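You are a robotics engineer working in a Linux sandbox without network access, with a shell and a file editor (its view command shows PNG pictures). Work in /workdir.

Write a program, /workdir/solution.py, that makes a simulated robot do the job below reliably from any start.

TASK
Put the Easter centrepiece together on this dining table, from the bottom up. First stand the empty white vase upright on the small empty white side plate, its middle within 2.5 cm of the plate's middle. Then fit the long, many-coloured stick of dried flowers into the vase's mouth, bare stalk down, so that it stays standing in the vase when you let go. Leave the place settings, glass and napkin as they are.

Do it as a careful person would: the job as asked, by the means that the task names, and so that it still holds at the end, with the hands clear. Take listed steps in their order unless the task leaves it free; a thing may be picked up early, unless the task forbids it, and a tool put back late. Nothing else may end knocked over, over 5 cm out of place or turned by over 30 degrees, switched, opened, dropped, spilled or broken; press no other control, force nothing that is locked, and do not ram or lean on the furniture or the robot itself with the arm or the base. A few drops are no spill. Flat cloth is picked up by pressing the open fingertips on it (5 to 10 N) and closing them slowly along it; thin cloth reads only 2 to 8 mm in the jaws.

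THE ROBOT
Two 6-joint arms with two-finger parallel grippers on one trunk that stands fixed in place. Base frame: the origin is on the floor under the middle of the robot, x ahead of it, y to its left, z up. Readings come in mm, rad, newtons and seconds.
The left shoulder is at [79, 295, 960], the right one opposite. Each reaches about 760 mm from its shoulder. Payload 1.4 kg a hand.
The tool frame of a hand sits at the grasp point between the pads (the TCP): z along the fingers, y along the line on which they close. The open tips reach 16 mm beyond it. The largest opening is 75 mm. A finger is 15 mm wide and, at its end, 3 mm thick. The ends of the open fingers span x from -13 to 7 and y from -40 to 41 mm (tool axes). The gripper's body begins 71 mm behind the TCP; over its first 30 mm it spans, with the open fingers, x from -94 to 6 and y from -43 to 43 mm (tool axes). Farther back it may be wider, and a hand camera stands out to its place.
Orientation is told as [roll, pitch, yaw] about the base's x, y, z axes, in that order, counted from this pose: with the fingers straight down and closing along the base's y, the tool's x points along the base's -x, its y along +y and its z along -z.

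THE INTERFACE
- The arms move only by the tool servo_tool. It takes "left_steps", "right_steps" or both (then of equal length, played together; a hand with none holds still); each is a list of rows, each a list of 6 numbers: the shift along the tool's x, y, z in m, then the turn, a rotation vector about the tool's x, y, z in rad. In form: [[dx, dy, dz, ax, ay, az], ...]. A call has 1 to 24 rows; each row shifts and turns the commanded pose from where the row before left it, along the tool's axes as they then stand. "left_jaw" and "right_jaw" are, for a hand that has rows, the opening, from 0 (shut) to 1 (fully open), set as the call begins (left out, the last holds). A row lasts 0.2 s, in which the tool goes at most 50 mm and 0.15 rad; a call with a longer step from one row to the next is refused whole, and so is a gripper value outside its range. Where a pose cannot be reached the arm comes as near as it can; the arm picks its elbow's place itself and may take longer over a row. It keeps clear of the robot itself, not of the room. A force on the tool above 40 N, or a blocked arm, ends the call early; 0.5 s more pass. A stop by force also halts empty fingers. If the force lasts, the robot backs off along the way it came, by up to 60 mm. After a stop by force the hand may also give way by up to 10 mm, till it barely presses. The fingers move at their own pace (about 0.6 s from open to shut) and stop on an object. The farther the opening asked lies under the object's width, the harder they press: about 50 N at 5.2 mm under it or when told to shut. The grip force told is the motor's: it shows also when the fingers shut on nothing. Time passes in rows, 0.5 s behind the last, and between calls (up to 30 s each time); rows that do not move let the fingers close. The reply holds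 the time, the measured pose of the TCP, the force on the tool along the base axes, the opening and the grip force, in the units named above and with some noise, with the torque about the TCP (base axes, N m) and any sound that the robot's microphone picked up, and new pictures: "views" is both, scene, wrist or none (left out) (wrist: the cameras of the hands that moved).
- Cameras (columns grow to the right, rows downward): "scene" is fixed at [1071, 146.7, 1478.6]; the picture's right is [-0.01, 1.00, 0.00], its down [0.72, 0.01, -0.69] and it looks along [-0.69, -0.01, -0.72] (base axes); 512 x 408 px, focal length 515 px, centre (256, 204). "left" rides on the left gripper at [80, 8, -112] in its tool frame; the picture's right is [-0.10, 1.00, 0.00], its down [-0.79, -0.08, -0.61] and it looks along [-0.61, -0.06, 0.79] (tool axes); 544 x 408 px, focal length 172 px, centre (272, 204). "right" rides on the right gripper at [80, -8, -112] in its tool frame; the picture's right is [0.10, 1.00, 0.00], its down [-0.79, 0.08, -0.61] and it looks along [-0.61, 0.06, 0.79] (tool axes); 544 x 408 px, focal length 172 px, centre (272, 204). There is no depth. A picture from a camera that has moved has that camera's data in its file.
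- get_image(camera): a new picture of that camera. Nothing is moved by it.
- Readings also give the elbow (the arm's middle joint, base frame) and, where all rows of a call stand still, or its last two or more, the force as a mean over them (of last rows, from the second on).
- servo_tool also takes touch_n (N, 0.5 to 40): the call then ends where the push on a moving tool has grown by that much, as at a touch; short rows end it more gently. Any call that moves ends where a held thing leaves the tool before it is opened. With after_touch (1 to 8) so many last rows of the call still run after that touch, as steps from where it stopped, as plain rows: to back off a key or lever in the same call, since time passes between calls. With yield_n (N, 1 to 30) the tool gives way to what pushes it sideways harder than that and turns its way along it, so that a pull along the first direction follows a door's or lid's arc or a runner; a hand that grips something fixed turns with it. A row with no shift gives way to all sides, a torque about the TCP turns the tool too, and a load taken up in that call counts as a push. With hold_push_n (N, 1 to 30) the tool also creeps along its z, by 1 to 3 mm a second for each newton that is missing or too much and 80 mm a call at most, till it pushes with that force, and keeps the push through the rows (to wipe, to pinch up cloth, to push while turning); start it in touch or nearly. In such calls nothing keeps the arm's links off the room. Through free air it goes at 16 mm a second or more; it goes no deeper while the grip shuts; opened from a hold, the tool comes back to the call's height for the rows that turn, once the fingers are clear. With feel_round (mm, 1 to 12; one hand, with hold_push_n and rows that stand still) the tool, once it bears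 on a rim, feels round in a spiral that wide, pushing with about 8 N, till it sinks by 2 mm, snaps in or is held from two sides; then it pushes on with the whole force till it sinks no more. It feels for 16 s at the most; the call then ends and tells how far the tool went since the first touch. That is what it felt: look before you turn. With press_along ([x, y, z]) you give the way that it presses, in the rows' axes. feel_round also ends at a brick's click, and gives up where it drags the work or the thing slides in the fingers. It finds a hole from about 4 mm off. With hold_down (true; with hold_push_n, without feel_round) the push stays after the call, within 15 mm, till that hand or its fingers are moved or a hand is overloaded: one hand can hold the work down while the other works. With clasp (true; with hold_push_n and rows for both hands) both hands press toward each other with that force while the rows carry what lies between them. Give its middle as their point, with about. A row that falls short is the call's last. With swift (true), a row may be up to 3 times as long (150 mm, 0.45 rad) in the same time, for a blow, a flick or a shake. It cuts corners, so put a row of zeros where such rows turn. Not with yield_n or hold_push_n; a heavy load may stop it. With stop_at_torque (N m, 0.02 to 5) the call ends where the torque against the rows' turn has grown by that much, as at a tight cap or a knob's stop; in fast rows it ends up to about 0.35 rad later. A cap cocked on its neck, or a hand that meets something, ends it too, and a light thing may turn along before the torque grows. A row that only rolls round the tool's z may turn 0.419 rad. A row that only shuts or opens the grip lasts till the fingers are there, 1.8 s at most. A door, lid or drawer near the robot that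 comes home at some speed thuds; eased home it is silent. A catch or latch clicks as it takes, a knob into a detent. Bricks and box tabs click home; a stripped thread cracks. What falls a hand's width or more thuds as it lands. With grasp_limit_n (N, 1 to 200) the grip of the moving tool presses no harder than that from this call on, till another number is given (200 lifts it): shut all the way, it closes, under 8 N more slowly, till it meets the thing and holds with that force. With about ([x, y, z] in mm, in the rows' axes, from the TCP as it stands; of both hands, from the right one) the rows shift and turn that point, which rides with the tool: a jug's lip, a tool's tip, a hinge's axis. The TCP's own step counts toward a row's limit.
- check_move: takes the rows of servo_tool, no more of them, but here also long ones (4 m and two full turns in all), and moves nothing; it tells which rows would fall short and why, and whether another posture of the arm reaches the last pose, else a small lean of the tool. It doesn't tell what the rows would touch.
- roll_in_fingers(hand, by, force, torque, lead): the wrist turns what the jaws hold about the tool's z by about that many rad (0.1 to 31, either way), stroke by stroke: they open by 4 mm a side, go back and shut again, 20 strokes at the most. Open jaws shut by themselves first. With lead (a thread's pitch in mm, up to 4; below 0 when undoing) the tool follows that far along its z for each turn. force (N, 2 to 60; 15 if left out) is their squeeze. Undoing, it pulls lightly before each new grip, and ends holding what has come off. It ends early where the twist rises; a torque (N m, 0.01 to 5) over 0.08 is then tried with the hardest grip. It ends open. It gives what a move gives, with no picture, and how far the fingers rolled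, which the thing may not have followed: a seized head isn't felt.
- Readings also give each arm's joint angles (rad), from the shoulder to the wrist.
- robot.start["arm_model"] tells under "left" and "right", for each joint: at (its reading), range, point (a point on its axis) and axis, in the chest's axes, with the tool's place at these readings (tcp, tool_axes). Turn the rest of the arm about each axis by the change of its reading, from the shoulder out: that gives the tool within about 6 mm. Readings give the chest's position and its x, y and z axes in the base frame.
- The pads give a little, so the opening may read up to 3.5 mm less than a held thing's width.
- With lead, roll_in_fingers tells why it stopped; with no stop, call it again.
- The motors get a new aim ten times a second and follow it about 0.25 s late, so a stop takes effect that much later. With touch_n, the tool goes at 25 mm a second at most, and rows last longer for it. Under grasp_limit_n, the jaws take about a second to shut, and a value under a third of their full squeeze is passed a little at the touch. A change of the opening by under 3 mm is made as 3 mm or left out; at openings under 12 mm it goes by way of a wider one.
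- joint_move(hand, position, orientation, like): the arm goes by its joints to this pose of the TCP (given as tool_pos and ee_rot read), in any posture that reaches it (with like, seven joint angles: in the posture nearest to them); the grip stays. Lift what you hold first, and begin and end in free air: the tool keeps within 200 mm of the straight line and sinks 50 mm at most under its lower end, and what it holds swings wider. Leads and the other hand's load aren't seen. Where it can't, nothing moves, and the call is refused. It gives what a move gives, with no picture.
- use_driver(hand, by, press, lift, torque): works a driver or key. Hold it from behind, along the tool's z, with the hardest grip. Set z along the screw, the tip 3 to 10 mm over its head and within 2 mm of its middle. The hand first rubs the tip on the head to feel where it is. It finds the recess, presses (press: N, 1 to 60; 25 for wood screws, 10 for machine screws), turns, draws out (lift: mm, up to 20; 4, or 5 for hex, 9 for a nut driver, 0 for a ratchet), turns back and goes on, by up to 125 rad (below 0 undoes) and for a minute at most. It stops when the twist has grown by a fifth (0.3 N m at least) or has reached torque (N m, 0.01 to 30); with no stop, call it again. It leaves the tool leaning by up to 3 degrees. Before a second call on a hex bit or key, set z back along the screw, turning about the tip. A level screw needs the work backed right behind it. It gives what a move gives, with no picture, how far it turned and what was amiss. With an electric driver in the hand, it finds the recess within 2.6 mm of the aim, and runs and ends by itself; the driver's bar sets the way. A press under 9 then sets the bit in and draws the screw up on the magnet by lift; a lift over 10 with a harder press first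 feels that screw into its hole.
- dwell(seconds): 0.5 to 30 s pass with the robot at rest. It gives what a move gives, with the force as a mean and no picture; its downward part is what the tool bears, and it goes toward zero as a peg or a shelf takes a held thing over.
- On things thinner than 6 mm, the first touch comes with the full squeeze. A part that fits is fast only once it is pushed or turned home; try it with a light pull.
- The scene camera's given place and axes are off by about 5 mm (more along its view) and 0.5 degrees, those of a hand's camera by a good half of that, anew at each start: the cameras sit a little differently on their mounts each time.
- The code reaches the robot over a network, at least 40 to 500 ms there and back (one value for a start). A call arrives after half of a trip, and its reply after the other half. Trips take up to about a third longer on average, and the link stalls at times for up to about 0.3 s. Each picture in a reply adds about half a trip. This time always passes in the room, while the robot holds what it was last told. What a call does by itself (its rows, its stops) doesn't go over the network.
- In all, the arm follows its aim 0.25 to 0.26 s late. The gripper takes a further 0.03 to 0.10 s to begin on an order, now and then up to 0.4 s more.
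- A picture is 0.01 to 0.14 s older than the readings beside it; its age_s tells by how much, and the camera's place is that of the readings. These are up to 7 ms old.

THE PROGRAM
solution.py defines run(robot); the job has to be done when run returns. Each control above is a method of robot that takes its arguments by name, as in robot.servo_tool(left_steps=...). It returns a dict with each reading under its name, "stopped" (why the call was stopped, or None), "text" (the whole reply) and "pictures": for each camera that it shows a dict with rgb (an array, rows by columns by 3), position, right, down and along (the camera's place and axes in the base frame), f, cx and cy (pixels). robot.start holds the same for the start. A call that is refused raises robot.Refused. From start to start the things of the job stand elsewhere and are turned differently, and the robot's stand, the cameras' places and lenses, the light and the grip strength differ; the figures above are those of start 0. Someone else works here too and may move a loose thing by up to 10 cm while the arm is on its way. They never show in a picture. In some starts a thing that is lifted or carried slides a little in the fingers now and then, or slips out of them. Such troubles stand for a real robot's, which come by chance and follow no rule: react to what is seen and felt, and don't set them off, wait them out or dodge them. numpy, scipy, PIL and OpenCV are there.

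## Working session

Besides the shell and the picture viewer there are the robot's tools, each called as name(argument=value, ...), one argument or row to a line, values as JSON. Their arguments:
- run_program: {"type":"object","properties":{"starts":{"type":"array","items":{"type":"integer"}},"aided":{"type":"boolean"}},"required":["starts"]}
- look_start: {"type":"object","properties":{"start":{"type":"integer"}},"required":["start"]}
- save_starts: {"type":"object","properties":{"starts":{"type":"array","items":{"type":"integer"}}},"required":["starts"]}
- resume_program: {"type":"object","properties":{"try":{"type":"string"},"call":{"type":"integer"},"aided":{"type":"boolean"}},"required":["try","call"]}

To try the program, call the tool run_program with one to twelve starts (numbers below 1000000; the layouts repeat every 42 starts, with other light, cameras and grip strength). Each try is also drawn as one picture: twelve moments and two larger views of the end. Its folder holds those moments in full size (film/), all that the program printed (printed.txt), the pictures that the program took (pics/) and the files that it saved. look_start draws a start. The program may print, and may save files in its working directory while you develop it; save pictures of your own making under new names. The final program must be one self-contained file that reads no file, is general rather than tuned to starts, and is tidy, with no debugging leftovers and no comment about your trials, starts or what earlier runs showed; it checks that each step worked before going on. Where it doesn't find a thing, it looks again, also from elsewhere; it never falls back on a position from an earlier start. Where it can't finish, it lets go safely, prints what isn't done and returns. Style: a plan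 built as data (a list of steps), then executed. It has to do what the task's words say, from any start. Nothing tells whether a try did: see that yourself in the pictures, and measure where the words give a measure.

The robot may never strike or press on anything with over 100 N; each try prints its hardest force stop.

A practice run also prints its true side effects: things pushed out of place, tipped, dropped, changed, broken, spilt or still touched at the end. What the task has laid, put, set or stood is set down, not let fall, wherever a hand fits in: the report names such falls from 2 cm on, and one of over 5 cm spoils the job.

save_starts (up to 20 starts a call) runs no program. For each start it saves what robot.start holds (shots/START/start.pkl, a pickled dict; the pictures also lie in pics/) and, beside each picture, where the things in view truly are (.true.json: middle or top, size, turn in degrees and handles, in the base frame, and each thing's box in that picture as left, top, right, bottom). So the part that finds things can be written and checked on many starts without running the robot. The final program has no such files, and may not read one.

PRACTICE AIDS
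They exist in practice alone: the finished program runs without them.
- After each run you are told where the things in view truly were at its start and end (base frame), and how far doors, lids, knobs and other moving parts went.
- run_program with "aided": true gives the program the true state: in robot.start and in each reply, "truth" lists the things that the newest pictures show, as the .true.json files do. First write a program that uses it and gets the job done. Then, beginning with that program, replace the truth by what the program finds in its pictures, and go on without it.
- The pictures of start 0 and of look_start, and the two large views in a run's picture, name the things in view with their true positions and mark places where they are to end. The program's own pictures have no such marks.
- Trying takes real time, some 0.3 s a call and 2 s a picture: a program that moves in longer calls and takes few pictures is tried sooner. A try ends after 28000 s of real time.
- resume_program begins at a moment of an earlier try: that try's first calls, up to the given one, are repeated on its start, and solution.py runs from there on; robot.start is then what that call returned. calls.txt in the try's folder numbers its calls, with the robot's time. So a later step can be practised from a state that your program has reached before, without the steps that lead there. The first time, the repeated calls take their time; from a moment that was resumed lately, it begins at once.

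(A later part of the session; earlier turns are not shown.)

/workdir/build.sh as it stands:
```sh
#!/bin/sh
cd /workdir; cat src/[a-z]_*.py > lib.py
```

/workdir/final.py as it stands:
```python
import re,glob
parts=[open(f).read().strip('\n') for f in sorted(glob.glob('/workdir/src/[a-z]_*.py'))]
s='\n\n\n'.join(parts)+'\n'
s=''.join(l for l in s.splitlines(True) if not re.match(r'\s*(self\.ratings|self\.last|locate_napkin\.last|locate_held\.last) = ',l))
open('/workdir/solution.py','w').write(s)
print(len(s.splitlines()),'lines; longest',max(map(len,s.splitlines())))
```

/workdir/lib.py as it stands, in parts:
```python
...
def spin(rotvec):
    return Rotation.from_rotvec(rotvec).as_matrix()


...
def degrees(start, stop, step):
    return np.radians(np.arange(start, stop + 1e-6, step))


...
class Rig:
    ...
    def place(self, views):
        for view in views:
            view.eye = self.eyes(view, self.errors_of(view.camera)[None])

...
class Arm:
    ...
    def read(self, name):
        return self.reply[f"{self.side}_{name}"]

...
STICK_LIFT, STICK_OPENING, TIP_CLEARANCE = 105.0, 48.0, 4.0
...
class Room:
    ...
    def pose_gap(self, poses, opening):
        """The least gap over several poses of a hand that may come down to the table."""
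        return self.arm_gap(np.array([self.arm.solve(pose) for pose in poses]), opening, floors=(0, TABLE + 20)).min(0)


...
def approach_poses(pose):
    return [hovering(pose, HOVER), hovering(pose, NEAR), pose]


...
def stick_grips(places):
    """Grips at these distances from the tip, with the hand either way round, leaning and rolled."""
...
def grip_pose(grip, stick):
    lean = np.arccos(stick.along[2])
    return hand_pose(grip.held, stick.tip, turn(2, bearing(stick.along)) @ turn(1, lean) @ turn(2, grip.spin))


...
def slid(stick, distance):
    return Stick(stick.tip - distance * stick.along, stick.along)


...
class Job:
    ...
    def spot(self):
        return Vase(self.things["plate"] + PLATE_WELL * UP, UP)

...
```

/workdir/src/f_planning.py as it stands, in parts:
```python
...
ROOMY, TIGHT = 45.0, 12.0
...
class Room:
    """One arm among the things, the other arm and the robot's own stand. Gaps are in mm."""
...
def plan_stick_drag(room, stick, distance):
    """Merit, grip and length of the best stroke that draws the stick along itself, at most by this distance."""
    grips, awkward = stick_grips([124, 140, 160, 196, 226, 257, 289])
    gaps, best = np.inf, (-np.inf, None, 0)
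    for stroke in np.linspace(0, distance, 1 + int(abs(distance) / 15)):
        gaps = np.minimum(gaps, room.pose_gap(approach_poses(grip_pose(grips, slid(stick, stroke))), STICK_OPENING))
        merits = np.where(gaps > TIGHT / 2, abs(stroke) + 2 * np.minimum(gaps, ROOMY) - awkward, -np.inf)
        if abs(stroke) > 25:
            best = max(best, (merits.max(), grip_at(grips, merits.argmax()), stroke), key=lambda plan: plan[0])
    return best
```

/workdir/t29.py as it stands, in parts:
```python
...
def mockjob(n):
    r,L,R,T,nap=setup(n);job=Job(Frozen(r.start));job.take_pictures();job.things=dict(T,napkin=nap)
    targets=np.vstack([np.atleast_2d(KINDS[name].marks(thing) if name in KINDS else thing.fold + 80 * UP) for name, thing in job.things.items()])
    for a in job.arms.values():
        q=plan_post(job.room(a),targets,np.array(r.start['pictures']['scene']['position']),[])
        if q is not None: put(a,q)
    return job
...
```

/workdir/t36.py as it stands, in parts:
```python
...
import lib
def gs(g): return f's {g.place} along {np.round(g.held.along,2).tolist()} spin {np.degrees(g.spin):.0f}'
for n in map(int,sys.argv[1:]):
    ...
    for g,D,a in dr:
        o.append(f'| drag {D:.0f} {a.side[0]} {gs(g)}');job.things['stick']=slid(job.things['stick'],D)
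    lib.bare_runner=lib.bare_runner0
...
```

```bash
cd /workdir && cat > t46.py <<'E'
from t29 import *
import lib
for n in map(int,sys.argv[1:]):
    job=mockjob(n);print(n,job.things)
    for placed in (0,1):
        if placed: job.things['vase']=job.spot()
        st=job.things['stick']
        for a in job.arms.values():
            room=job.room(a,stick=None)
            grips,awk=stick_grips([124, 140, 160, 196, 226, 257, 289])
            for stroke in (0,45,90):
                g=room.pose_gap(approach_poses(grip_pose(grips,slid(st,stroke))),STICK_OPENING)
                k=np.argsort(-g)[:3]
                print(placed,a.side,stroke,[(int(g[i]),int(grips.place[i]),int(np.degrees(grips.spin[i])),np.round(grips.held.along[i],2).tolist()) for i in k])
E
python3 t46.py 6 0 3; ls shots/6 shots/6/pics
```

```text
6 {'vase': Vase(foot=array([726.,  18., 760.]), axis=array([0., 0., 1.])), 'plate': array([350., -40., 760.]), 'stick': Stick(tip=array([541.,  55., 775.]), along=array([-1., -0.,  0.])), 'napkin': Napkin(fold=array([348.,  81., 760.]), heading=np.float64(1.5707963267948968))}
0 left 0 [(11, 124, 170, [1.0, 0.0, -0.0]), (11, 124, 170, [0.98, 0.0, -0.17]), (10, 124, 180, [0.98, 0.0, -0.17])]
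0 left 45 [(33, 124, 160, [0.94, 0.0, -0.34]), (28, 140, 170, [0.94, 0.0, -0.34]), (26, 124, 160, [0.87, 0.0, -0.5])]
0 left 90 [(38, 160, 160, [0.94, 0.0, -0.34]), (32, 160, 160, [0.87, 0.0, -0.5]), (32, 124, 160, [0.87, 0.0, -0.5])]
0 right 0 [(11, 124, 170, [1.0, 0.0, -0.0]), (11, 257, -10, [-0.98, 0.0, -0.17]), (11, 124, 170, [0.98, 0.0, -0.17])]
0 right 45 [(39, 124, 160, [0.98, 0.0, -0.17]), (33, 124, 160, [0.94, 0.0, -0.34]), (31, 140, 160, [1.0, 0.0, -0.0])]
0 right 90 [(50, 140, 160, [0.98, 0.0, -0.17]), (45, 160, 160, [0.98, 0.0, -0.17]), (45, 124, 160, [0.94, 0.0, -0.34])]
1 left 0 [(11, 124, 170, [1.0, 0.0, -0.0]), (10, 124, 180, [0.98, 0.0, -0.17]), (9, 257, -20, [-0.98, 0.0, -0.17])]
1 left 45 [(16, 124, 170, [0.87, 0.0, -0.5]), (15, 140, 200, [0.98, 0.0, 0.17]), (14, 140, 170, [0.94, 0.0, -0.34])]
1 left 90 [(20, 140, 180, [0.98, 0.0, -0.17]), (20, 140, 200, [1.0, 0.0, -0.0]), (20, 124, 180, [0.98, 0.0, -0.17])]
1 right 0 [(11, 124, 170, [1.0, 0.0, -0.0]), (11, 257, -10, [-0.98, 0.0, -0.17]), (10, 257, 0, [-1.0, 0.0, -0.0])]
1 right 45 [(16, 124, 170, [0.87, 0.0, -0.5]), (14, 140, 170, [0.94, 0.0, -0.34]), (14, 140, 180, [0.94, 0.0, -0.34])]
1 right 90 [(15, 160, 170, [0.87, 0.0, -0.5]), (13, 124, 170, [0.94, 0.0, -0.34]), (12, 196, 180, [0.94, 0.0, -0.34])]
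0 {'vase': Vase(foot=array([671., 272., 760.]), axis=array([0., 0., 1.])), 'plate': array([453., -28., 760.]), 'stick': Stick(tip=array([520.57, 173.57, 775.  ]), along=array([-0.71, -0.71,  0.  ])), 'napkin': Napkin(fold=array([365.72,  55.49, 760.  ]), heading=np.float64(2.356194490192345))}
0 left 0 [(28, 289, -10, [-0.94, 0.0, 0.34]), (27, 289, -10, [-1.0, 0.0, -0.0]), (25, 289, -10, [-0.98, 0.0, 0.17])]
0 left 45 [(34, 124, 180, [0.98, 0.0, 0.17]), (27, 140, 170, [0.94, 0.0, -0.34]), (26, 124, 190, [0.98, 0.0, 0.17])]
0 left 90 [(46, 124, 180, [1.0, 0.0, -0.0]), (38, 160, 180, [0.98, 0.0, 0.17]), (37, 124, 190, [1.0, 0.0, -0.0])]
0 right 0 [(33, 289, 160, [0.87, 0.0, -0.5]), (24, 289, 160, [0.94, 0.0, -0.34]), (20, 289, 170, [0.87, 0.0, -0.5])]
0 right 45 [(26, 124, 160, [0.87, 0.0, -0.5]), (26, 124, 170, [0.87, 0.0, -0.5]), (21, 140, 170, [0.87, 0.0, -0.5])]
0 right 90 [(31, 160, 160, [0.87, 0.0, -0.5]), (30, 140, 160, [0.87, 0.0, -0.5]), (21, 160, 170, [0.87, 0.0, -0.5])]
1 left 0 [(21, 289, 0, [-0.94, 0.0, -0.34]), (19, 289, 0, [-0.98, 0.0, -0.17]), (18, 124, 200, [0.94, 0.0, 0.34])]
1 left 45 [(34, 124, 180, [0.98, 0.0, 0.17]), (26, 124, 190, [0.98, 0.0, 0.17]), (25, 124, 200, [0.98, 0.0, 0.17])]
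1 left 90 [(46, 124, 180, [1.0, 0.0, -0.0]), (38, 160, 180, [0.98, 0.0, 0.17]), (38, 140, 180, [0.98, 0.0, 0.17])]
1 right 0 [(8, 289, 170, [0.87, 0.0, -0.5]), (8, 289, 180, [0.87, 0.0, -0.5]), (7, 289, 190, [0.87, 0.0, -0.5])]
1 right 45 [(15, 124, 170, [0.87, 0.0, -0.5]), (14, 124, 180, [0.87, 0.0, -0.5]), (12, 140, 180, [0.87, 0.0, -0.5])]
1 right 90 [(14, 160, 170, [0.87, 0.0, -0.5]), (12, 196, 180, [0.94, 0.0, -0.34]), (10, 140, 170, [0.87, 0.0, -0.5])]
3 {'vase': Vase(foot=array([731., 263., 760.]), axis=array([0., 0., 1.])), 'plate': array([523., -28., 760.]), 'stick': Stick(tip=array([590.57, 173.57, 775.  ]), along=array([-0.71, -0.71,  0.  ])), 'napkin': Napkin(fold=array([435.72,  55.49, 760.  ]), heading=np.float64(2.356194490192345))}
0 left 0 [(22, 289, 0, [-0.94, 0.0, -0.34]), (21, 289, 10, [-0.94, 0.0, -0.34]), (19, 289, 0, [-0.98, 0.0, -0.17])]
0 left 45 [(25, 124, 200, [0.98, 0.0, 0.17]), (19, 124, 200, [0.94, 0.0, 0.34]), (19, 140, 200, [0.94, 0.0, 0.34])]
0 left 90 [(35, 124, 200, [1.0, 0.0, -0.0]), (34, 124, 200, [0.98, 0.0, 0.17]), (34, 140, 200, [0.98, 0.0, 0.17])]
0 right 0 [(33, 289, 160, [0.87, 0.0, -0.5]), (24, 289, 160, [0.94, 0.0, -0.34]), (20, 289, 170, [0.87, 0.0, -0.5])]
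0 right 45 [(7, 160, 160, [0.87, 0.0, -0.5]), (6, 160, 170, [0.87, 0.0, -0.5]), (5, 140, 180, [0.87, 0.0, -0.5])]
0 right 90 [(13, 196, 170, [0.87, 0.0, -0.5]), (12, 196, 160, [0.87, 0.0, -0.5]), (5, 196, 180, [0.87, 0.0, -0.5])]
1 left 0 [(22, 289, 0, [-0.94, 0.0, -0.34]), (21, 289, 10, [-0.94, 0.0, -0.34]), (19, 289, 0, [-0.98, 0.0, -0.17])]
1 left 45 [(25, 124, 200, [0.98, 0.0, 0.17]), (19, 124, 200, [0.94, 0.0, 0.34]), (19, 140, 200, [0.94, 0.0, 0.34])]
1 left 90 [(35, 124, 200, [1.0, 0.0, -0.0]), (34, 124, 200, [0.98, 0.0, 0.17]), (34, 140, 200, [0.98, 0.0, 0.17])]
1 right 0 [(8, 289, 170, [0.87, 0.0, -0.5]), (8, 289, 180, [0.87, 0.0, -0.5]), (7, 289, 190, [0.87, 0.0, -0.5])]
1 right 45 [(5, 140, 180, [0.87, 0.0, -0.5]), (0, 160, 180, [0.87, 0.0, -0.5]), (-3, 140, 190, [0.87, 0.0, -0.5])]
1 right 90 [(5, 196, 180, [0.87, 0.0, -0.5]), (-3, 196, 190, [0.87, 0.0, -0.5]), (-4, 196, 170, [0.87, 0.0, -0.5])]
shots/6:
pics
start.pkl

shots/6/pics:
000_left.json
000_left.png
000_left.true.json
000_right.json
000_right.png
000_right.true.json
000_scene.json
000_scene.png
000_scene.true.json
```

View /workdir/shots/6/pics/000_scene.png

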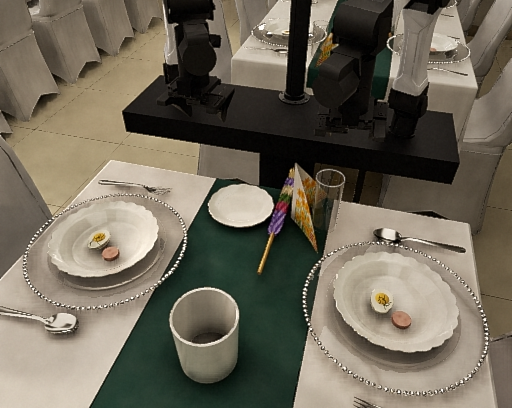

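```bash
cd /workdir && python3 - <<'E'
p='/workdir/src/f_planning.py';s=open(p).read()
s=s.replace("""        merits = np.where(gaps > TIGHT / 2, abs(stroke) + 2 * np.minimum(gaps, ROOMY) - awkward, -np.inf)
""","""        ease = 2 * np.minimum(gaps, ROOMY) + 8 * np.minimum(gaps, TIGHT) - awkward
        merits = np.where(gaps > 0, abs(stroke) + ease, -np.inf)
""")
open(p,'w').write(s)
p='/workdir/t36.py';s=open(p).read()
s=s.replace("o.append(f'| drag {D:.0f} {a.side[0]} {gs(g)}')","o.append(f'| drag {D:.0f} {a.side[0]} gap {min(job.room(a,stick=None).pose_gap(approach_poses(grip_pose(g,slid(job.things[\"stick\"],d))),STICK_OPENING) for d in np.linspace(0,D,8)):.0f} {gs(g)}')")
s=s.replace("def gs(g)","_pg=Room.pose_gap\nRoom.pose_gap=lambda s,P,o:_pg(s,P,o)\ndef gs(g)")
open(p,'w').write(s)
E
sh build.sh; (python3 t36.py 0 1 2 3 4 6 > /tmp/b0.txt &  python3 t36.py 9 15 19 22 26 32 38 > /tmp/b1.txt; wait); cat /tmp/b0.txt /tmp/b1.txt | sed -e 's/ along [^]]*]//g' -e 's/ inward.*//'
```

```text
0 1.2s | drag 135 l gap 19 s 124 spin 200 | drag 75 l gap 46 s 124 spin 180 | pick l 72 s 205 spin 0
1 1.3s | drag 90 l gap 19 s 124 spin 200 | drag 120 l gap 21 s 140 spin 200 | pick l 73 s 205 spin 0
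2 1.1s | drag 90 l gap 19 s 124 spin 200 | drag 90 l gap 35 s 124 spin 200 | drag 30 l gap 46 s 124 spin 180 | pick l 58 s 205 spin 190
3 1.5s | drag 45 l gap 19 s 124 spin 200 | drag 45 l gap 25 s 124 spin 200 | drag 45 l gap 35 s 124 spin 200 | drag 75 l gap 31 s 140 spin 200 | pick l 60 s 205 spin 0
4 1.2s | drag 90 l gap 19 s 124 spin 200 | drag 120 l gap 21 s 140 spin 200 | pick l 72 s 205 spin 0
6 1.0s | drag 135 l gap 2 s 124 spin 180 | drag 75 l gap 22 s 140 spin 180 | pick l 78 s 205 spin 180
9 1.6s | pick l 22 s 289 spin 10
15 1.3s | drag 90 l gap 19 s 124 spin 200 | drag 120 l gap 21 s 140 spin 200 | pick l 72 s 205 spin 0
19 1.1s | drag 90 l gap 19 s 124 spin 200 | drag 90 l gap 35 s 124 spin 200 | pick l 49 s 205 spin 180
22 1.1s | drag 135 l gap 19 s 124 spin 200 | drag 75 l gap 46 s 124 spin 180 | pick l 73 s 205 spin 0
26 1.4s | drag 90 l gap 19 s 124 spin 200 | drag 90 l gap 35 s 124 spin 200 | pick l 48 s 205 spin 180
32 1.3s | drag 90 l gap 19 s 124 spin 200 | drag 90 l gap 35 s 124 spin 200 | drag 60 l gap 53 s 140 spin 190 | pick l 58 s 205 spin 190
38 1.2s | drag 90 l gap 19 s 124 spin 200 | drag 120 l gap 21 s 140 spin 200 | pick l 72 s 205 spin 0
```

```bash
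cd /workdir && cat > t47.py <<'E'
from t29 import *
job=mockjob(6);job.things['vase']=job.spot();st=job.things['stick'];a=job.arms['left']
grips,awk=stick_grips([124])
for name,room in (('napkin',job.room(a,stick=None,vase=None,plate=None)),('vase',job.room(a,stick=None,napkin=None))):
  print(name)
  G=np.array([room.pose_gap(approach_poses(grip_pose(grips,slid(st,d))),STICK_OPENING) for d in range(0,136,15)]).T
  G2=np.array([room.pose_gap([grip_pose(grips,slid(st,d))],STICK_OPENING) for d in range(0,136,15)]).T
  G3=np.array([room.pose_gap([grip_pose(grips,slid(st,d))],30) for d in range(0,136,15)]).T
  for k in range(len(G)):
    if grips.spin[k]>2 and abs(grips.held.along[k,2])<0.4 and 165<np.degrees(grips.spin[k])<195: print(int(np.degrees(grips.spin[k])),np.round(grips.held.along[k],2),np.round(G[k]).astype(int),np.round(G2[k]).astype(int),np.round(G3[k]).astype(int))
E
python3 t47.py
```

```text
napkin
170 [0.94 0.   0.34] [-243 -241 -238 -235 -233 -230 -228 -225 -223 -221] [-144 -143 -143 -142 -142 -141 -140 -140 -139 -138] [-144 -143 -143 -142 -142 -141 -140 -140 -139 -138]
180 [0.94 0.   0.34] [-204 -201 -199 -197 -195 -193 -191 -189 -187 -186] [ -99  -99  -99 -100 -100 -100 -100 -100 -100 -100] [ -99  -99  -99 -100 -100 -100 -100 -100 -100 -100]
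190 [0.94 0.   0.34] [-179 -178 -176 -174 -173 -171 -169 -168 -166 -165] [ 13 -70 -71 -72 -73 -73 -74 -75 -75 -76] [ 13 -70 -71 -72 -73 -73 -74 -75 -75 -76]
170 [0.98 0.   0.17] [-185 -181 -177 -173 -169 -165 -162 -158 -155 -152] [ 12 -78 -76 -74 -73 -71 -69 -68 -66 -65] [ 12 -78 -76 -74 -73 -71 -69 -68 -66 -65]
180 [0.98 0.   0.17] [ -69 -136 -132 -129 -126 -123 -120 -117 -114 -111] [  5  11  -2 -26 -25 -24 -23 -23 -22 -21] [  5  11  -2 -26 -25 -24 -23 -23 -22 -21]
190 [0.98 0.   0.17] [ -14    0 -103 -100  -97  -95  -92  -90  -87  -85] [-14   0  14  13 -21 -21 -21 -21 -21 -21] [-14   0  14  13 -21 -21 -21 -21 -21 -21]
170 [ 1.  0. -0.] [  14  -69 -115 -110 -105 -100  -95  -90  -85  -81] [ 26  27  28  -1 -21 -21 -21 -21 -21 -21] [ 30  27  28  -1 -21 -21 -21 -21 -21 -21]
180 [ 1.  0. -0.] [ 10   4   7   9 -56 -52 -48 -44 -40 -36] [ 10   4   7  15  27 -21 -21 -21 -21 -21] [ 10   4   7  15  27 -21 -21 -21 -21 -21]
190 [ 1.  0. -0.] [ -4 -18 -10   5  13 -21 -21 -21 -21 -21] [ -4 -18 -10   5  13  24   2 -21 -21 -21] [ -4 -18 -10   5  13  24   2 -21 -21 -21]
170 [ 0.98  0.   -0.17] [ 17  29  25  24  14 -33 -27 -21 -21 -21] [ 17  29  25  24  28  36 -21 -21 -21 -21] [ 24  30  25  24  28  36 -21 -21 -21 -21]
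180 [ 0.98  0.   -0.17] [ 10  13   6   5  11  21  20 -21 -21 -21] [ 10  13   6   5  11  21  29  27 -21 -21] [ 15  13   6   5  11  21  29  27 -21 -21]
190 [ 0.98  0.   -0.17] [ -2  -4 -11 -14  -3   4  16  29   3 -21] [ -2  -4 -11 -14  -3   4  16  29  41  -6] [ -2  -4 -11 -14  -3   4  16  29  41  -6]
170 [ 0.94  0.   -0.34] [ 10  20  29  23  21  24  30  34 -21 -21] [10 20 29 23 21 24 31 41 39 -5] [18 26 29 23 21 24 31 41 39 -5]
180 [ 0.94  0.   -0.34] [ 2 11 14  7  4  7 16 28 37 36] [ 2 11 14  7  4 10 20 28 38 46] [ 7 17 14  7  4 10 20 28 38 46]
190 [ 0.94  0.   -0.34] [ -7   1  -5  -6 -14  -9   4  14  23  33] [ -7   1  -5  -6 -13  -3   4  14  23  33] [ -7   3  -5  -6 -13  -3   4  14  23  33]
vase
170 [0.94 0.   0.34] [-243 -241 -238 -235 -233 -230 -228 -225 -223 -221] [-144 -143 -143 -142 -142 -141 -140 -140 -139 -138] [-144 -143 -143 -142 -142 -141 -140 -140 -139 -138]
180 [0.94 0.   0.34] [-204 -201 -199 -197 -195 -193 -191 -189 -187 -186] [ -99  -99  -99 -100 -100 -100 -100 -100 -100 -100] [ -99  -99  -99 -100 -100 -100 -100 -100 -100 -100]
190 [0.94 0.   0.34] [-179 -178 -176 -174 -173 -171 -169 -168 -166 -165] [ 13 -70 -71 -72 -73 -73 -74 -75 -75 -76] [ 19 -70 -71 -72 -73 -73 -74 -75 -75 -76]
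170 [0.98 0.   0.17] [-185 -181 -177 -173 -169 -165 -162 -158 -155 -152] [ 12 -78 -76 -74 -73 -71 -69 -68 -66 -65] [ 12 -78 -76 -74 -73 -71 -69 -68 -66 -65]
180 [0.98 0.   0.17] [ -69 -136 -132 -129 -126 -123 -120 -117 -114 -111] [ 11  22  -2 -26 -25 -24 -23 -23 -22 -21] [ 18  28  -2 -26 -25 -24 -23 -23 -22 -21]
190 [0.98 0.   0.17] [  13   11 -103 -100  -97  -95  -92  -90  -87  -85] [ 13  24  35  13 -21 -21 -21 -21 -21 -21] [ 19  29  38  13 -21 -21 -21 -21 -21 -21]
170 [ 1.  0. -0.] [  12  -69 -115 -110 -105 -100  -95  -90  -85  -81] [ 12  11  11  -1 -21 -21 -21 -21 -21 -21] [ 13  11  11  -1 -21 -21 -21 -21 -21 -21]
180 [ 1.  0. -0.] [ 12  23  29   9 -56 -52 -48 -44 -40 -36] [ 12  23  29  32  33 -21 -21 -21 -21 -21] [ 18  29  29  32  33 -21 -21 -21 -21 -21]
190 [ 1.  0. -0.] [ 12  23  35  47  34 -21 -21 -21 -21 -21] [ 12  23  35  47  51  44   2 -21 -21 -21] [ 19  29  40  51  51  44   2 -21 -21 -21]
170 [ 0.98  0.   -0.17] [  3  10   6   5   7 -33 -27 -21 -21 -21] [  7  10   6   5   7  12 -21 -21 -21 -21] [ 12  10   6   5   7  12 -21 -21 -21 -21]
180 [ 0.98  0.   -0.17] [ 12  23  26  25  27  31  20 -21 -21 -21] [ 12  23  26  25  27  31  37  27 -21 -21] [ 19  28  26  25  27  31  37  27 -21 -21]
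190 [ 0.98  0.   -0.17] [ 13  23  35  45  47  50  54  43   3 -21] [13 23 35 45 47 50 54 54 42 -6] [19 29 40 45 47 50 54 54 42 -6]
170 [ 0.94  0.   -0.34] [ -7   4  14  10   8  10  14  20 -21 -21] [-1 10 14 10  8 10 14 20 28 -5] [ 1 12 14 10  8 10 14 20 28 -5]
180 [ 0.94  0.   -0.34] [ 4 14 25 26 25 26 30 35 43 36] [ 8 18 29 26 25 26 30 35 43 52] [13 23 29 26 25 26 30 35 43 52]
190 [ 0.94  0.   -0.34] [13 23 34 43 42 43 45 50 53 53] [13 23 35 43 42 43 45 50 53 53] [19 29 40 43 42 43 45 50 53 53]
```

```bash
cd /workdir && sed -i 's/+ 8 \* np.minimum(gaps, TIGHT) - awkward/+ 20 * np.minimum(gaps, TIGHT) - awkward/' src/f_planning.py && sh build.sh && python3 t36.py 6 3 | sed -e 's/ inward.*//' && python3 final.py && python3 -m pyflakes solution.py 2>&1 | head; cp solution.py v2.py
```

```text
6 1.2s | drag 90 l gap 4 s 124 along [0.98, 0.0, -0.17] spin 180 | drag 45 l gap 16 s 124 along [0.94, 0.0, -0.34] spin 180 | drag 75 l gap 22 s 140 along [0.87, 0.0, -0.5] spin 180 | pick l 78 s 205 along [0.94, 0.0, -0.34] spin 180
3 1.5s | drag 45 l gap 19 s 124 along [0.94, 0.0, 0.34] spin 200 | drag 45 l gap 25 s 124 along [0.98, 0.0, 0.17] spin 200 | drag 45 l gap 35 s 124 along [1.0, 0.0, -0.0] spin 200 | drag 75 l gap 31 s 140 along [0.98, 0.0, -0.17] spin 200 | pick l 60 s 205 along [-0.98, 0.0, -0.17] spin 0
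1560 lines; longest 126
python3.13: No module named pyflakes
```

run_program(
  starts=[104,105,106,107],
)

```text
start 104: the program ran to its end; ended at 259 s after 105 calls; force stops 0; side effects: none; picture: runs/044_start104/film.png
truly, at the start (base frame, mm): vase middle [668.0, 204.0, 820.0], turned 147.0 degrees; side plate middle [488.0, -64.0, 768.0], turned 135.0 degrees; dried flower palm middle [429.0, 12.0, 775.0], turned -135.0 degrees; tall glass middle [352.0, 76.0, 828.0], turned 135.0 degrees; folded daffodil napkin middle [374.0, 45.0, 837.0], turned -133.0 degrees; boiled egg half middle [395.0, 309.0, 777.0], turned 39.0 degrees; soup plate middle [382.0, 322.0, 784.0], turned 126.0 degrees; soup spoon middle [206.0, 223.0, 766.0], turned -42.0 degrees; glass charger plate middle [382.0, 325.0, 770.0], turned -154.0 degrees; sausage slice middle [386.0, 353.0, 773.0], turned 135.0 degrees; fork middle [490.0, 498.0, 766.0], turned -48.0 degrees
truly, at the end (base frame, mm): vase middle [491.0, -66.0, 824.0], turned 119.0 degrees; side plate middle [488.0, -64.0, 768.0], turned 135.0 degrees; dried flower palm middle [526.0, -28.0, 928.0], turned 45.0 degrees; vase top [491.0, -66.0, 770.0], turned 119.0 degrees; boiled egg half middle [395.0, 309.0, 777.0], turned 39.0 degrees; soup plate middle [382.0, 322.0, 784.0], turned 126.0 degrees; glass charger plate middle [382.0, 325.0, 770.0], turned -154.0 degrees; sausage slice middle [386.0, 353.0, 773.0], turned 135.0 degrees; tall glass middle [352.0, 76.0, 828.0], turned 135.0 degrees; folded daffodil napkin middle [374.0, 45.0, 837.0], turned -133.0 degrees; fork middle [490.0, 498.0, 766.0], turned -48.0 degrees; soup spoon middle [206.0, 223.0, 766.0], turned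 -42.0 degrees; fork middle [682.0, -262.0, 766.0], turned 137.0 degrees; tall glass middle [789.0, 504.0, 828.0], turned 135.0 degrees; folded daffodil napkin middle [817.0, 485.0, 837.0], turned -140.0 degrees

start 105: the program ran to its end; ended at 267 s after 109 calls; force stops 0; side effects: none; picture: runs/044_start105/film.png
truly, at the start (base frame, mm): vase middle [646.0, 177.0, 820.0], turned 34.0 degrees; side plate middle [488.0, -64.0, 768.0], turned 135.0 degrees; dried flower palm middle [429.0, 12.0, 775.0], turned -135.0 degrees; tall glass middle [352.0, 76.0, 828.0], turned 135.0 degrees; folded daffodil napkin middle [374.0, 45.0, 837.0], turned -133.0 degrees; boiled egg half middle [395.0, 309.0, 777.0], turned 39.0 degrees; soup plate middle [382.0, 322.0, 784.0], turned 126.0 degrees; soup spoon middle [206.0, 223.0, 766.0], turned -42.0 degrees; glass charger plate middle [382.0, 325.0, 770.0], turned -154.0 degrees; sausage slice middle [386.0, 353.0, 773.0], turned 135.0 degrees; fork middle [490.0, 498.0, 766.0], turned -48.0 degrees; fork middle [682.0, -262.0, 766.0], turned 137.0 degrees
truly, at the end (base frame, mm): vase middle [491.0, -67.0, 824.0], turned 12.0 degrees; side plate middle [488.0, -64.0, 768.0], turned 135.0 degrees; dried flower palm middle [515.0, -18.0, 926.0], turned 61.0 degrees; vase top [491.0, -67.0, 770.0], turned 12.0 degrees; boiled egg half middle [395.0, 309.0, 777.0], turned 39.0 degrees; soup plate middle [382.0, 322.0, 784.0], turned 126.0 degrees; glass charger plate middle [382.0, 325.0, 770.0], turned -154.0 degrees; sausage slice middle [386.0, 353.0, 773.0], turned 135.0 degrees; tall glass middle [352.0, 76.0, 828.0], turned 135.0 degrees; folded daffodil napkin middle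 [374.0, 45.0, 837.0], turned -133.0 degrees; soup spoon middle [206.0, 223.0, 766.0], turned -42.0 degrees; fork middle [490.0, 498.0, 766.0], turned -48.0 degrees; fork middle [682.0, -262.0, 766.0], turned 137.0 degrees; tall glass middle [789.0, 504.0, 828.0], turned 135.0 degrees

start 106: the program ran to its end; ended at 265 s after 107 calls; force stops 0; side effects: none; picture: runs/044_start106/film.png
truly, at the start (base frame, mm): vase middle [598.0, 199.0, 820.0], turned 140.0 degrees; side plate middle [453.0, -28.0, 768.0], turned 135.0 degrees; dried flower palm middle [394.0, 47.0, 775.0], turned -135.0 degrees; tall glass middle [317.0, 111.0, 828.0], turned 135.0 degrees; boiled egg half middle [360.0, 344.0, 777.0], turned 39.0 degrees; soup plate middle [346.0, 357.0, 784.0], turned 126.0 degrees; folded daffodil napkin middle [338.0, 80.0, 837.0], turned -133.0 degrees; soup spoon middle [171.0, 258.0, 766.0], turned -42.0 degrees; glass charger plate middle [346.0, 361.0, 770.0], turned -154.0 degrees; sausage slice middle [351.0, 388.0, 773.0], turned 135.0 degrees; fork middle [455.0, 534.0, 766.0], turned -48.0 degrees; fork middle [647.0, -226.0, 766.0], turned 137.0 degrees
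truly, at the end (base frame, mm): vase middle [453.0, -30.0, 824.0], turned 117.0 degrees; side plate middle [453.0, -28.0, 768.0], turned 135.0 degrees; dried flower palm middle [492.0, 6.0, 928.0], turned 41.0 degrees; vase top [453.0, -30.0, 770.0], turned 117.0 degrees; boiled egg half middle [360.0, 344.0, 777.0], turned 39.0 degrees; soup plate middle [346.0, 357.0, 784.0], turned 126.0 degrees; glass charger plate middle [346.0, 361.0, 770.0], turned -154.0 degrees; sausage slice middle [351.0, 388.0, 773.0], turned 135.0 degrees; tall glass middle [317.0, 111.0, 828.0], turned 135.0 degrees; folded daffodil napkin middle [338.0, 80.0, 837.0], turned -133.0 degrees; fork middle [455.0, 534.0, 766.0], turned -48.0 degrees; soup spoon middle [171.0, 258.0, 766.0], turned -42.0 degrees; fork middle [647.0, -226.0, 766.0], turned 137.0 degrees; tall glass middle [753.0, 540.0, 828.0], turned 135.0 degrees; folded daffodil napkin middle [782.0, 520.0, 837.0], turned -140.0 degrees

start 107: the program ran to its end; ended at 403 s after 178 calls; force stops 0; side effects: none; picture: runs/044_start107/film.png
truly, at the start (base frame, mm): vase middle [584.0, 202.0, 820.0], turned 45.0 degrees; side plate middle [453.0, -28.0, 768.0], turned 135.0 degrees; dried flower palm middle [394.0, 47.0, 775.0], turned -135.0 degrees; vase top [584.0, 202.0, 766.0], turned 45.0 degrees; folded daffodil napkin middle [338.0, 80.0, 837.0], turned -133.0 degrees; tall glass middle [317.0, 111.0, 828.0], turned 135.0 degrees; sausage slice middle [351.0, 388.0, 773.0], turned 135.0 degrees; soup plate middle [346.0, 357.0, 784.0], turned 126.0 degrees; glass charger plate middle [346.0, 361.0, 770.0], turned -154.0 degrees; boiled egg half middle [360.0, 344.0,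 777.0], turned 39.0 degrees; fork middle [455.0, 534.0, 766.0], turned -48.0 degrees; soup spoon middle [171.0, 258.0, 766.0], turned -42.0 degrees; fork middle [647.0, -226.0, 766.0], turned 137.0 degrees
truly, at the end (base frame, mm): vase middle [446.0, -34.0, 824.0], turned 69.0 degrees; side plate middle [448.0, -31.0, 768.0], turned 137.0 degrees; dried flower palm middle [482.0, 5.0, 928.0], turned 44.0 degrees; vase top [446.0, -34.0, 770.0], turned 69.0 degrees; boiled egg half middle [360.0, 344.0, 777.0], turned 39.0 degrees; soup plate middle [346.0, 357.0, 784.0], turned 126.0 degrees; glass charger plate middle [346.0, 361.0, 770.0], turned -154.0 degrees; sausage slice middle [351.0, 388.0, 773.0], turned 135.0 degrees; tall glass middle [317.0, 111.0, 828.0], turned 135.0 degrees; folded daffodil napkin middle [338.0, 80.0, 837.0], turned -133.0 degrees; soup spoon middle [171.0, 258.0, 766.0], turned -42.0 degrees; fork middle [455.0, 534.0, 766.0], turned -48.0 degrees; fork middle [647.0, -226.0, 766.0], turned 137.0 degrees; tall glass middle [753.0, 540.0, 828.0], turned 135.0 degrees
Setback: the vase is no longer where it was
Setback: stopped in row 11 (left hand): the held thing left the tool; the commanded pose is now the measured one
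Setback: the vase has slipped out of the fingers
```

run_program(
  starts=[108,109,110,111,112,113,114,115],
)

```text
start 108: the program ran to its end; ended at 278 s after 105 calls; force stops 0; side effects: none; picture: runs/045_start108/film.png
truly, at the start (base frame, mm): vase middle [646.0, 250.0, 820.0], turned -52.0 degrees; side plate middle [453.0, -28.0, 768.0], turned 135.0 degrees; dried flower palm middle [394.0, 47.0, 775.0], turned -135.0 degrees; tall glass middle [317.0, 111.0, 828.0], turned 135.0 degrees; folded daffodil napkin middle [338.0, 80.0, 837.0], turned -133.0 degrees; boiled egg half middle [360.0, 344.0, 777.0], turned 39.0 degrees; soup plate middle [346.0, 357.0, 784.0], turned 126.0 degrees; soup spoon middle [171.0, 258.0, 766.0], turned -42.0 degrees; glass charger plate middle [346.0, 361.0, 770.0], turned -154.0 degrees; sausage slice middle [351.0, 388.0, 773.0], turned 135.0 degrees; fork middle [455.0, 534.0, 766.0], turned -48.0 degrees; fork middle [647.0, -226.0, 766.0], turned 137.0 degrees
truly, at the end (base frame, mm): vase middle [455.0, -31.0, 824.0], turned -77.0 degrees; side plate middle [453.0, -28.0, 768.0], turned 135.0 degrees; dried flower palm middle [430.0, -78.0, 926.0], turned -119.0 degrees; vase top [455.0, -31.0, 770.0], turned -77.0 degrees; boiled egg half middle [360.0, 344.0, 777.0], turned 39.0 degrees; soup plate middle [346.0, 357.0, 784.0], turned 126.0 degrees; glass charger plate middle [346.0, 361.0, 770.0], turned -154.0 degrees; sausage slice middle [351.0, 388.0, 773.0], turned 135.0 degrees; tall glass middle [317.0, 111.0, 828.0], turned 135.0 degrees; folded daffodil napkin middle [338.0, 80.0, 837.0], turned -133.0 degrees; fork middle [455.0, 534.0, 766.0], turned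 -48.0 degrees; soup spoon middle [171.0, 258.0, 766.0], turned -42.0 degrees; fork middle [647.0, -226.0, 766.0], turned 137.0 degrees; tall glass middle [753.0, 540.0, 828.0], turned 135.0 degrees; folded daffodil napkin middle [782.0, 520.0, 837.0], turned -140.0 degrees

start 109: the program did not end by itself; ended at 48 s after 14 calls; force stops 0; side effects: vase is still touched; picture: runs/045_start109/film.png
truly, at the start (base frame, mm): vase middle [635.0, 163.0, 820.0], turned -38.0 degrees; side plate middle [488.0, -64.0, 768.0], turned 135.0 degrees; dried flower palm middle [429.0, 12.0, 775.0], turned -135.0 degrees; vase top [635.0, 163.0, 766.0], turned -38.0 degrees; tall glass middle [352.0, 76.0, 828.0], turned 135.0 degrees; folded daffodil napkin middle [374.0, 45.0, 837.0], turned -133.0 degrees; soup spoon middle [206.0, 223.0, 766.0], turned -42.0 degrees; boiled egg half middle [395.0, 309.0, 777.0], turned 39.0 degrees; soup plate middle [382.0, 322.0, 784.0], turned 126.0 degrees; glass charger plate middle [382.0, 325.0, 770.0], turned -154.0 degrees; sausage slice middle [386.0, 353.0, 773.0], turned 135.0 degrees; fork middle [682.0, -262.0, 766.0], turned 137.0 degrees; fork middle [490.0, 498.0, 766.0], turned -48.0 degrees
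truly, at the end (base frame, mm): vase middle [623.0, 166.0, 840.0], turned -44.0 degrees; side plate middle [488.0, -64.0, 768.0], turned 135.0 degrees; dried flower palm middle [429.0, 12.0, 775.0], turned -135.0 degrees; vase top [624.0, 164.0, 786.0], turned -44.0 degrees; folded daffodil napkin middle [374.0, 45.0, 837.0], turned -133.0 degrees; tall glass middle [352.0, 76.0, 828.0], turned 135.0 degrees; sausage slice middle [794.0, -57.0, 773.0], turned 135.0 degrees; soup plate middle [793.0, -84.0, 784.0], turned -70.0 degrees; fork middle [682.0, -262.0, 766.0], turned 137.0 degrees; glass charger plate middle [792.0, -85.0, 770.0], turned 118.0 degrees; boiled egg half middle [395.0, 309.0, 777.0], turned 39.0 degrees; boiled egg half middle [806.0, -100.0, 777.0], turned 43.0 degrees; soup plate middle [382.0, 322.0, 784.0], turned 126.0 degrees; glass charger plate middle [382.0, 325.0, 770.0], turned -154.0 degrees; sausage slice middle [386.0, 353.0, 773.0], turned 135.0 degrees; soup spoon middle [962.0, 18.0, 766.0], turned 136.0 degrees

start 110: the program ran to its end; ended at 327 s after 127 calls; force stops 0; side effects: none; picture: runs/045_start110/film.png
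truly, at the start (base frame, mm): vase middle [709.0, 291.0, 820.0], turned 138.0 degrees; side plate middle [488.0, 7.0, 768.0], turned 135.0 degrees; dried flower palm middle [429.0, 82.0, 775.0], turned -135.0 degrees; tall glass middle [352.0, 146.0, 828.0], turned 135.0 degrees; folded daffodil napkin middle [374.0, 115.0, 837.0], turned -133.0 degrees; soup spoon middle [206.0, 294.0, 766.0], turned -42.0 degrees; boiled egg half middle [395.0, 380.0, 777.0], turned 39.0 degrees; soup plate middle [382.0, 393.0, 784.0], turned 126.0 degrees; glass charger plate middle [382.0, 396.0, 770.0], turned -154.0 degrees; sausage slice middle [386.0, 424.0, 773.0], turned 135.0 degrees; fork middle [490.0, 569.0, 766.0], turned -48.0 degrees
truly, at the end (base frame, mm): vase middle [490.0, 5.0, 824.0], turned 107.0 degrees; side plate middle [487.0, 6.0, 768.0], turned 137.0 degrees; dried flower palm middle [517.0, 50.0, 926.0], turned 59.0 degrees; vase top [490.0, 5.0, 770.0], turned 107.0 degrees; boiled egg half middle [395.0, 380.0, 777.0], turned 39.0 degrees; soup plate middle [382.0, 393.0, 784.0], turned 126.0 degrees; glass charger plate middle [382.0, 396.0, 770.0], turned -154.0 degrees; sausage slice middle [386.0, 424.0, 773.0], turned 135.0 degrees; tall glass middle [352.0, 146.0, 828.0], turned 135.0 degrees; soup spoon middle [206.0, 294.0, 766.0], turned -42.0 degrees; folded daffodil napkin middle [374.0, 115.0, 837.0], turned -133.0 degrees; fork middle [490.0, 569.0, 766.0], turned -48.0 degrees; fork middle [682.0, -191.0, 766.0], turned 137.0 degrees

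start 111: the program did not end by itself; ended at 56 s after 17 calls; force stops 0; side effects: vase is still touched; picture: runs/045_start111/film.png
truly, at the start (base frame, mm): vase middle [631.0, 179.0, 820.0], turned 146.0 degrees; side plate middle [488.0, -64.0, 768.0], turned 135.0 degrees; dried flower palm middle [429.0, 12.0, 775.0], turned -135.0 degrees; folded daffodil napkin middle [374.0, 45.0, 837.0], turned -133.0 degrees; tall glass middle [352.0, 76.0, 828.0], turned 135.0 degrees; boiled egg half middle [395.0, 309.0, 777.0], turned 39.0 degrees; soup plate middle [382.0, 322.0, 784.0], turned 126.0 degrees; soup spoon middle [206.0, 223.0, 766.0], turned -42.0 degrees; glass charger plate middle [382.0, 325.0, 770.0], turned -154.0 degrees; sausage slice middle [386.0, 353.0, 773.0], turned 135.0 degrees; fork middle [490.0, 498.0, 766.0], turned -48.0 degrees
truly, at the end (base frame, mm): vase middle [489.0, -60.0, 853.0], turned 130.0 degrees; side plate middle [488.0, -64.0, 768.0], turned 135.0 degrees; dried flower palm middle [429.0, 12.0, 775.0], turned -135.0 degrees; vase top [491.0, -60.0, 799.0], turned 130.0 degrees; folded daffodil napkin middle [374.0, 45.0, 837.0], turned -133.0 degrees; tall glass middle [352.0, 76.0, 828.0], turned 135.0 degrees; fork middle [682.0, -262.0, 766.0], turned 137.0 degrees; soup plate middle [793.0, -84.0, 784.0], turned -70.0 degrees; glass charger plate middle [792.0, -85.0, 770.0], turned 118.0 degrees; sausage slice middle [794.0, -57.0, 773.0], turned 135.0 degrees; boiled egg half middle [806.0, -100.0, 777.0], turned 43.0 degrees; soup spoon middle [206.0, 223.0, 766.0], turned -42.0 degrees; boiled egg half middle [395.0, 309.0, 777.0], turned 39.0 degrees; soup plate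 middle [382.0, 322.0, 784.0], turned 126.0 degrees

start 112: the program ran to its end; ended at 280 s after 108 calls; force stops 0; side effects: none; picture: runs/045_start112/film.png
truly, at the start (base frame, mm): vase middle [612.0, 217.0, 820.0], turned -34.0 degrees; side plate middle [453.0, -28.0, 768.0], turned 135.0 degrees; dried flower palm middle [394.0, 47.0, 775.0], turned -135.0 degrees; tall glass middle [317.0, 111.0, 828.0], turned 135.0 degrees; folded daffodil napkin middle [338.0, 80.0, 837.0], turned -133.0 degrees; boiled egg half middle [360.0, 344.0, 777.0], turned 39.0 degrees; soup plate middle [346.0, 357.0, 784.0], turned 126.0 degrees; soup spoon middle [171.0, 258.0, 766.0], turned -42.0 degrees; glass charger plate middle [346.0, 361.0, 770.0], turned -154.0 degrees; sausage slice middle [351.0, 388.0, 773.0], turned 135.0 degrees; fork middle [455.0, 534.0, 766.0], turned -48.0 degrees; fork middle [647.0, -226.0, 766.0], turned 137.0 degrees
truly, at the end (base frame, mm): vase middle [455.0, -29.0, 825.0], turned -58.0 degrees; side plate middle [453.0, -28.0, 768.0], turned 135.0 degrees; dried flower palm middle [463.0, 24.0, 927.0], turned 82.0 degrees; vase top [457.0, -30.0, 771.0], turned -58.0 degrees; boiled egg half middle [360.0, 344.0, 777.0], turned 39.0 degrees; soup plate middle [346.0, 357.0, 784.0], turned 126.0 degrees; glass charger plate middle [346.0, 361.0, 770.0], turned -154.0 degrees; sausage slice middle [351.0, 388.0, 773.0], turned 135.0 degrees; tall glass middle [317.0, 111.0, 828.0], turned 135.0 degrees; soup spoon middle [171.0, 258.0, 766.0], turned -42.0 degrees; folded daffodil napkin middle [338.0, 80.0, 837.0], turned -133.0 degrees; fork middle [455.0, 534.0, 766.0], turned -48.0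 degrees; fork middle [647.0, -226.0, 766.0], turned 137.0 degrees

start 113: the program did not end by itself; ended at 29 s after 7 calls; force stops 0; side effects: none; picture: runs/045_start113/film.png
truly, at the start (base frame, mm): vase middle [622.0, 233.0, 820.0], turned 45.0 degrees; side plate middle [453.0, -28.0, 768.0], turned 135.0 degrees; dried flower palm middle [394.0, 47.0, 775.0], turned -135.0 degrees; tall glass middle [317.0, 111.0, 828.0], turned 135.0 degrees; folded daffodil napkin middle [338.0, 80.0, 837.0], turned -133.0 degrees; soup spoon middle [171.0, 258.0, 766.0], turned -42.0 degrees; boiled egg half middle [360.0, 344.0, 777.0], turned 39.0 degrees; soup plate middle [346.0, 357.0, 784.0], turned 126.0 degrees; glass charger plate middle [346.0, 361.0, 770.0], turned -154.0 degrees; sausage slice middle [351.0, 388.0, 773.0], turned 135.0 degrees; fork middle [647.0, -226.0, 766.0], turned 137.0 degrees
truly, at the end (base frame, mm): vase middle [622.0, 233.0, 820.0], turned 45.0 degrees; side plate middle [453.0, -28.0, 768.0], turned 135.0 degrees; dried flower palm middle [394.0, 47.0, 775.0], turned -135.0 degrees; vase top [622.0, 233.0, 766.0], turned 45.0 degrees; sausage slice middle [759.0, -22.0, 773.0], turned 135.0 degrees; folded daffodil napkin middle [338.0, 80.0, 837.0], turned -133.0 degrees; soup plate middle [758.0, -49.0, 784.0], turned -70.0 degrees; glass charger plate middle [757.0, -50.0, 770.0], turned 118.0 degrees; tall glass middle [317.0, 111.0, 828.0], turned 135.0 degrees; boiled egg half middle [360.0, 344.0, 777.0], turned 39.0 degrees; boiled egg half middle [771.0, -65.0, 777.0], turned 43.0 degrees; fork middle [647.0, -226.0, 766.0], turned 137.0 degrees; soup plate middle [346.0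, 357.0, 784.0], turned 126.0 degrees; soup spoon middle [926.0, 53.0, 766.0], turned 136.0 degrees; glass charger plate middle [346.0, 361.0, 770.0], turned -154.0 degrees; sausage slice middle [351.0, 388.0, 773.0], turned 135.0 degrees

start 114: the program ran to its end; ended at 283 s after 99 calls; force stops 0; side effects: none; picture: runs/045_start114/film.png
truly, at the start (base frame, mm): vase middle [781.0, 228.0, 820.0], turned -137.0 degrees; side plate middle [559.0, -64.0, 768.0], turned 135.0 degrees; dried flower palm middle [500.0, 12.0, 775.0], turned -135.0 degrees; soup spoon middle [277.0, 223.0, 766.0], turned -42.0 degrees; tall glass middle [423.0, 76.0, 828.0], turned 135.0 degrees; folded daffodil napkin middle [444.0, 45.0, 837.0], turned -133.0 degrees; soup plate middle [452.0, 322.0, 784.0], turned 126.0 degrees; boiled egg half middle [466.0, 309.0, 777.0], turned 39.0 degrees; glass charger plate middle [453.0, 325.0, 770.0], turned -154.0 degrees; sausage slice middle [457.0, 353.0, 773.0], turned 135.0 degrees; fork middle [561.0, 498.0, 766.0], turned -48.0 degrees
truly, at the end (base frame, mm): vase middle [560.0, -64.0, 824.0], turned 175.0 degrees; side plate middle [559.0, -64.0, 768.0], turned 135.0 degrees; dried flower palm middle [566.0, -11.0, 926.0], turned 84.0 degrees; boiled egg half middle [466.0, 309.0, 777.0], turned 39.0 degrees; soup plate middle [452.0, 322.0, 784.0], turned 126.0 degrees; glass charger plate middle [453.0, 325.0, 770.0], turned -154.0 degrees; sausage slice middle [457.0, 353.0, 773.0], turned 135.0 degrees; soup spoon middle [277.0, 223.0, 766.0], turned -42.0 degrees; tall glass middle [423.0, 76.0, 828.0], turned 135.0 degrees; folded daffodil napkin middle [444.0, 45.0, 837.0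], turned -133.0 degrees; fork middle [561.0, 498.0, 766.0], turned -48.0 degrees; fork middle [753.0, -262.0, 766.0], turned 137.0 degrees
Setback: stopped in row 9 (left hand): the held thing left the tool; the commanded pose is now the measured one

start 115: the program ran to its end; ended at 339 s after 114 calls; force stops 0; side effects: none; picture: runs/045_start115/film.png
truly, at the start (base frame, mm): vase middle [703.0, 216.0, 820.0], turned 40.0 degrees; side plate middle [488.0, -64.0, 768.0], turned 135.0 degrees; dried flower palm middle [429.0, 12.0, 775.0], turned -135.0 degrees; folded daffodil napkin middle [374.0, 45.0, 837.0], turned -133.0 degrees; tall glass middle [352.0, 76.0, 828.0], turned 135.0 degrees; soup spoon middle [206.0, 223.0, 766.0], turned -42.0 degrees; boiled egg half middle [395.0, 309.0, 777.0], turned 39.0 degrees; soup plate middle [382.0, 322.0, 784.0], turned 126.0 degrees; glass charger plate middle [382.0, 325.0, 770.0], turned -154.0 degrees; sausage slice middle [386.0, 353.0, 773.0], turned 135.0 degrees
truly, at the end (base frame, mm): vase middle [488.0, -67.0, 824.0], turned 19.0 degrees; side plate middle [488.0, -64.0, 768.0], turned 135.0 degrees; dried flower palm middle [518.0, -23.0, 927.0], turned 53.0 degrees; vase top [488.0, -67.0, 770.0], turned 19.0 degrees; boiled egg half middle [395.0, 309.0, 777.0], turned 39.0 degrees; soup plate middle [382.0, 322.0, 784.0], turned 126.0 degrees; glass charger plate middle [382.0, 325.0, 770.0], turned -154.0 degrees; sausage slice middle [386.0, 353.0, 773.0], turned 135.0 degrees; tall glass middle [352.0, 76.0, 828.0], turned 135.0 degrees; folded daffodil napkin middle [374.0, 45.0, 837.0], turned -133.0 degrees; soup spoon middle [206.0, 223.0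, 766.0], turned -42.0 degrees; fork middle [490.0, 498.0, 766.0], turned -48.0 degrees; fork middle [682.0, -262.0, 766.0], turned 137.0 degrees
Setback: the vase is no longer where it was
```

```bash
cd /workdir && for s in 109 111 113; do echo == $s; ls -la runs/045_start$s; cat runs/045_start$s/printed.txt; tail -3 runs/045_start$s/calls.txt; done; free -m; df -h /workdir /tmp; dmesg 2>/dev/null | tail; cat /sys/fs/cgroup/memory.max /sys/fs/cgroup/memory.events /sys/fs/cgroup/memory.peak 2>/dev/null; nproc
```

```text
== 109
total 1448
drwxr-xr-x  4 agent agent    4096 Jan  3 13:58 .
drwxr-xr-x 75 agent agent    4096 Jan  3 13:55 ..
-rw-r--r--  1 agent agent     283 Jan  1  1970 calls.txt
drwxr-xr-x  2 agent agent    4096 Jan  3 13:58 film
-rw-r--r--  1 agent agent 1383273 Jan  1  1970 film.png
drwxr-xr-x  2 agent agent    4096 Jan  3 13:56 pics
-rw-r--r--  1 agent agent       0 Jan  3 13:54 printed.txt
-rw-r--r--  1 agent agent   75241 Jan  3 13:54 solution.py
12 43.5 s servo_tool
13 45.1 s servo_tool
14 47.5 s servo_tool
== 111
total 1524
drwxr-xr-x  4 agent agent    4096 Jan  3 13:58 .
drwxr-xr-x 75 agent agent    4096 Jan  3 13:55 ..
-rw-r--r--  1 agent agent     346 Jan  1  1970 calls.txt
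drwxr-xr-x  2 agent agent    4096 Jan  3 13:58 film
-rw-r--r--  1 agent agent 1459573 Jan  1  1970 film.png
drwxr-xr-x  2 agent agent    4096 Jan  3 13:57 pics
-rw-r--r--  1 agent agent       0 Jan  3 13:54 printed.txt
-rw-r--r--  1 agent agent   75241 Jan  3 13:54 solution.py
15 46.6 s servo_tool
16 54.1 s servo_tool
17 55.5 s servo_tool
== 113
total 1292
drwxr-xr-x  4 agent agent    4096 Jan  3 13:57 .
drwxr-xr-x 75 agent agent    4096 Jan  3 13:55 ..
-rw-r--r--  1 agent agent     138 Jan  1  1970 calls.txt
drwxr-xr-x  2 agent agent    4096 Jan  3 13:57 film
-rw-r--r--  1 agent agent 1222089 Jan  1  1970 film.png
drwxr-xr-x  2 agent agent    4096 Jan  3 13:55 pics
-rw-r--r--  1 agent agent       0 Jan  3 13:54 printed.txt
-rw-r--r--  1 agent agent   75241 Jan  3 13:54 solution.py
5 24.0 s servo_tool
6 24.8 s servo_tool
7 29.2 s servo_tool
               total        used        free      shared  buff/cache   available
Mem:            3984         340        3675          13         186        3644
Swap:              0           0           0
Filesystem      Size  Used Avail Use% Mounted on
/dev/vda        252G  3.8G   78G   5% /
/dev/vda        252G  3.8G   78G   5% /
2
```

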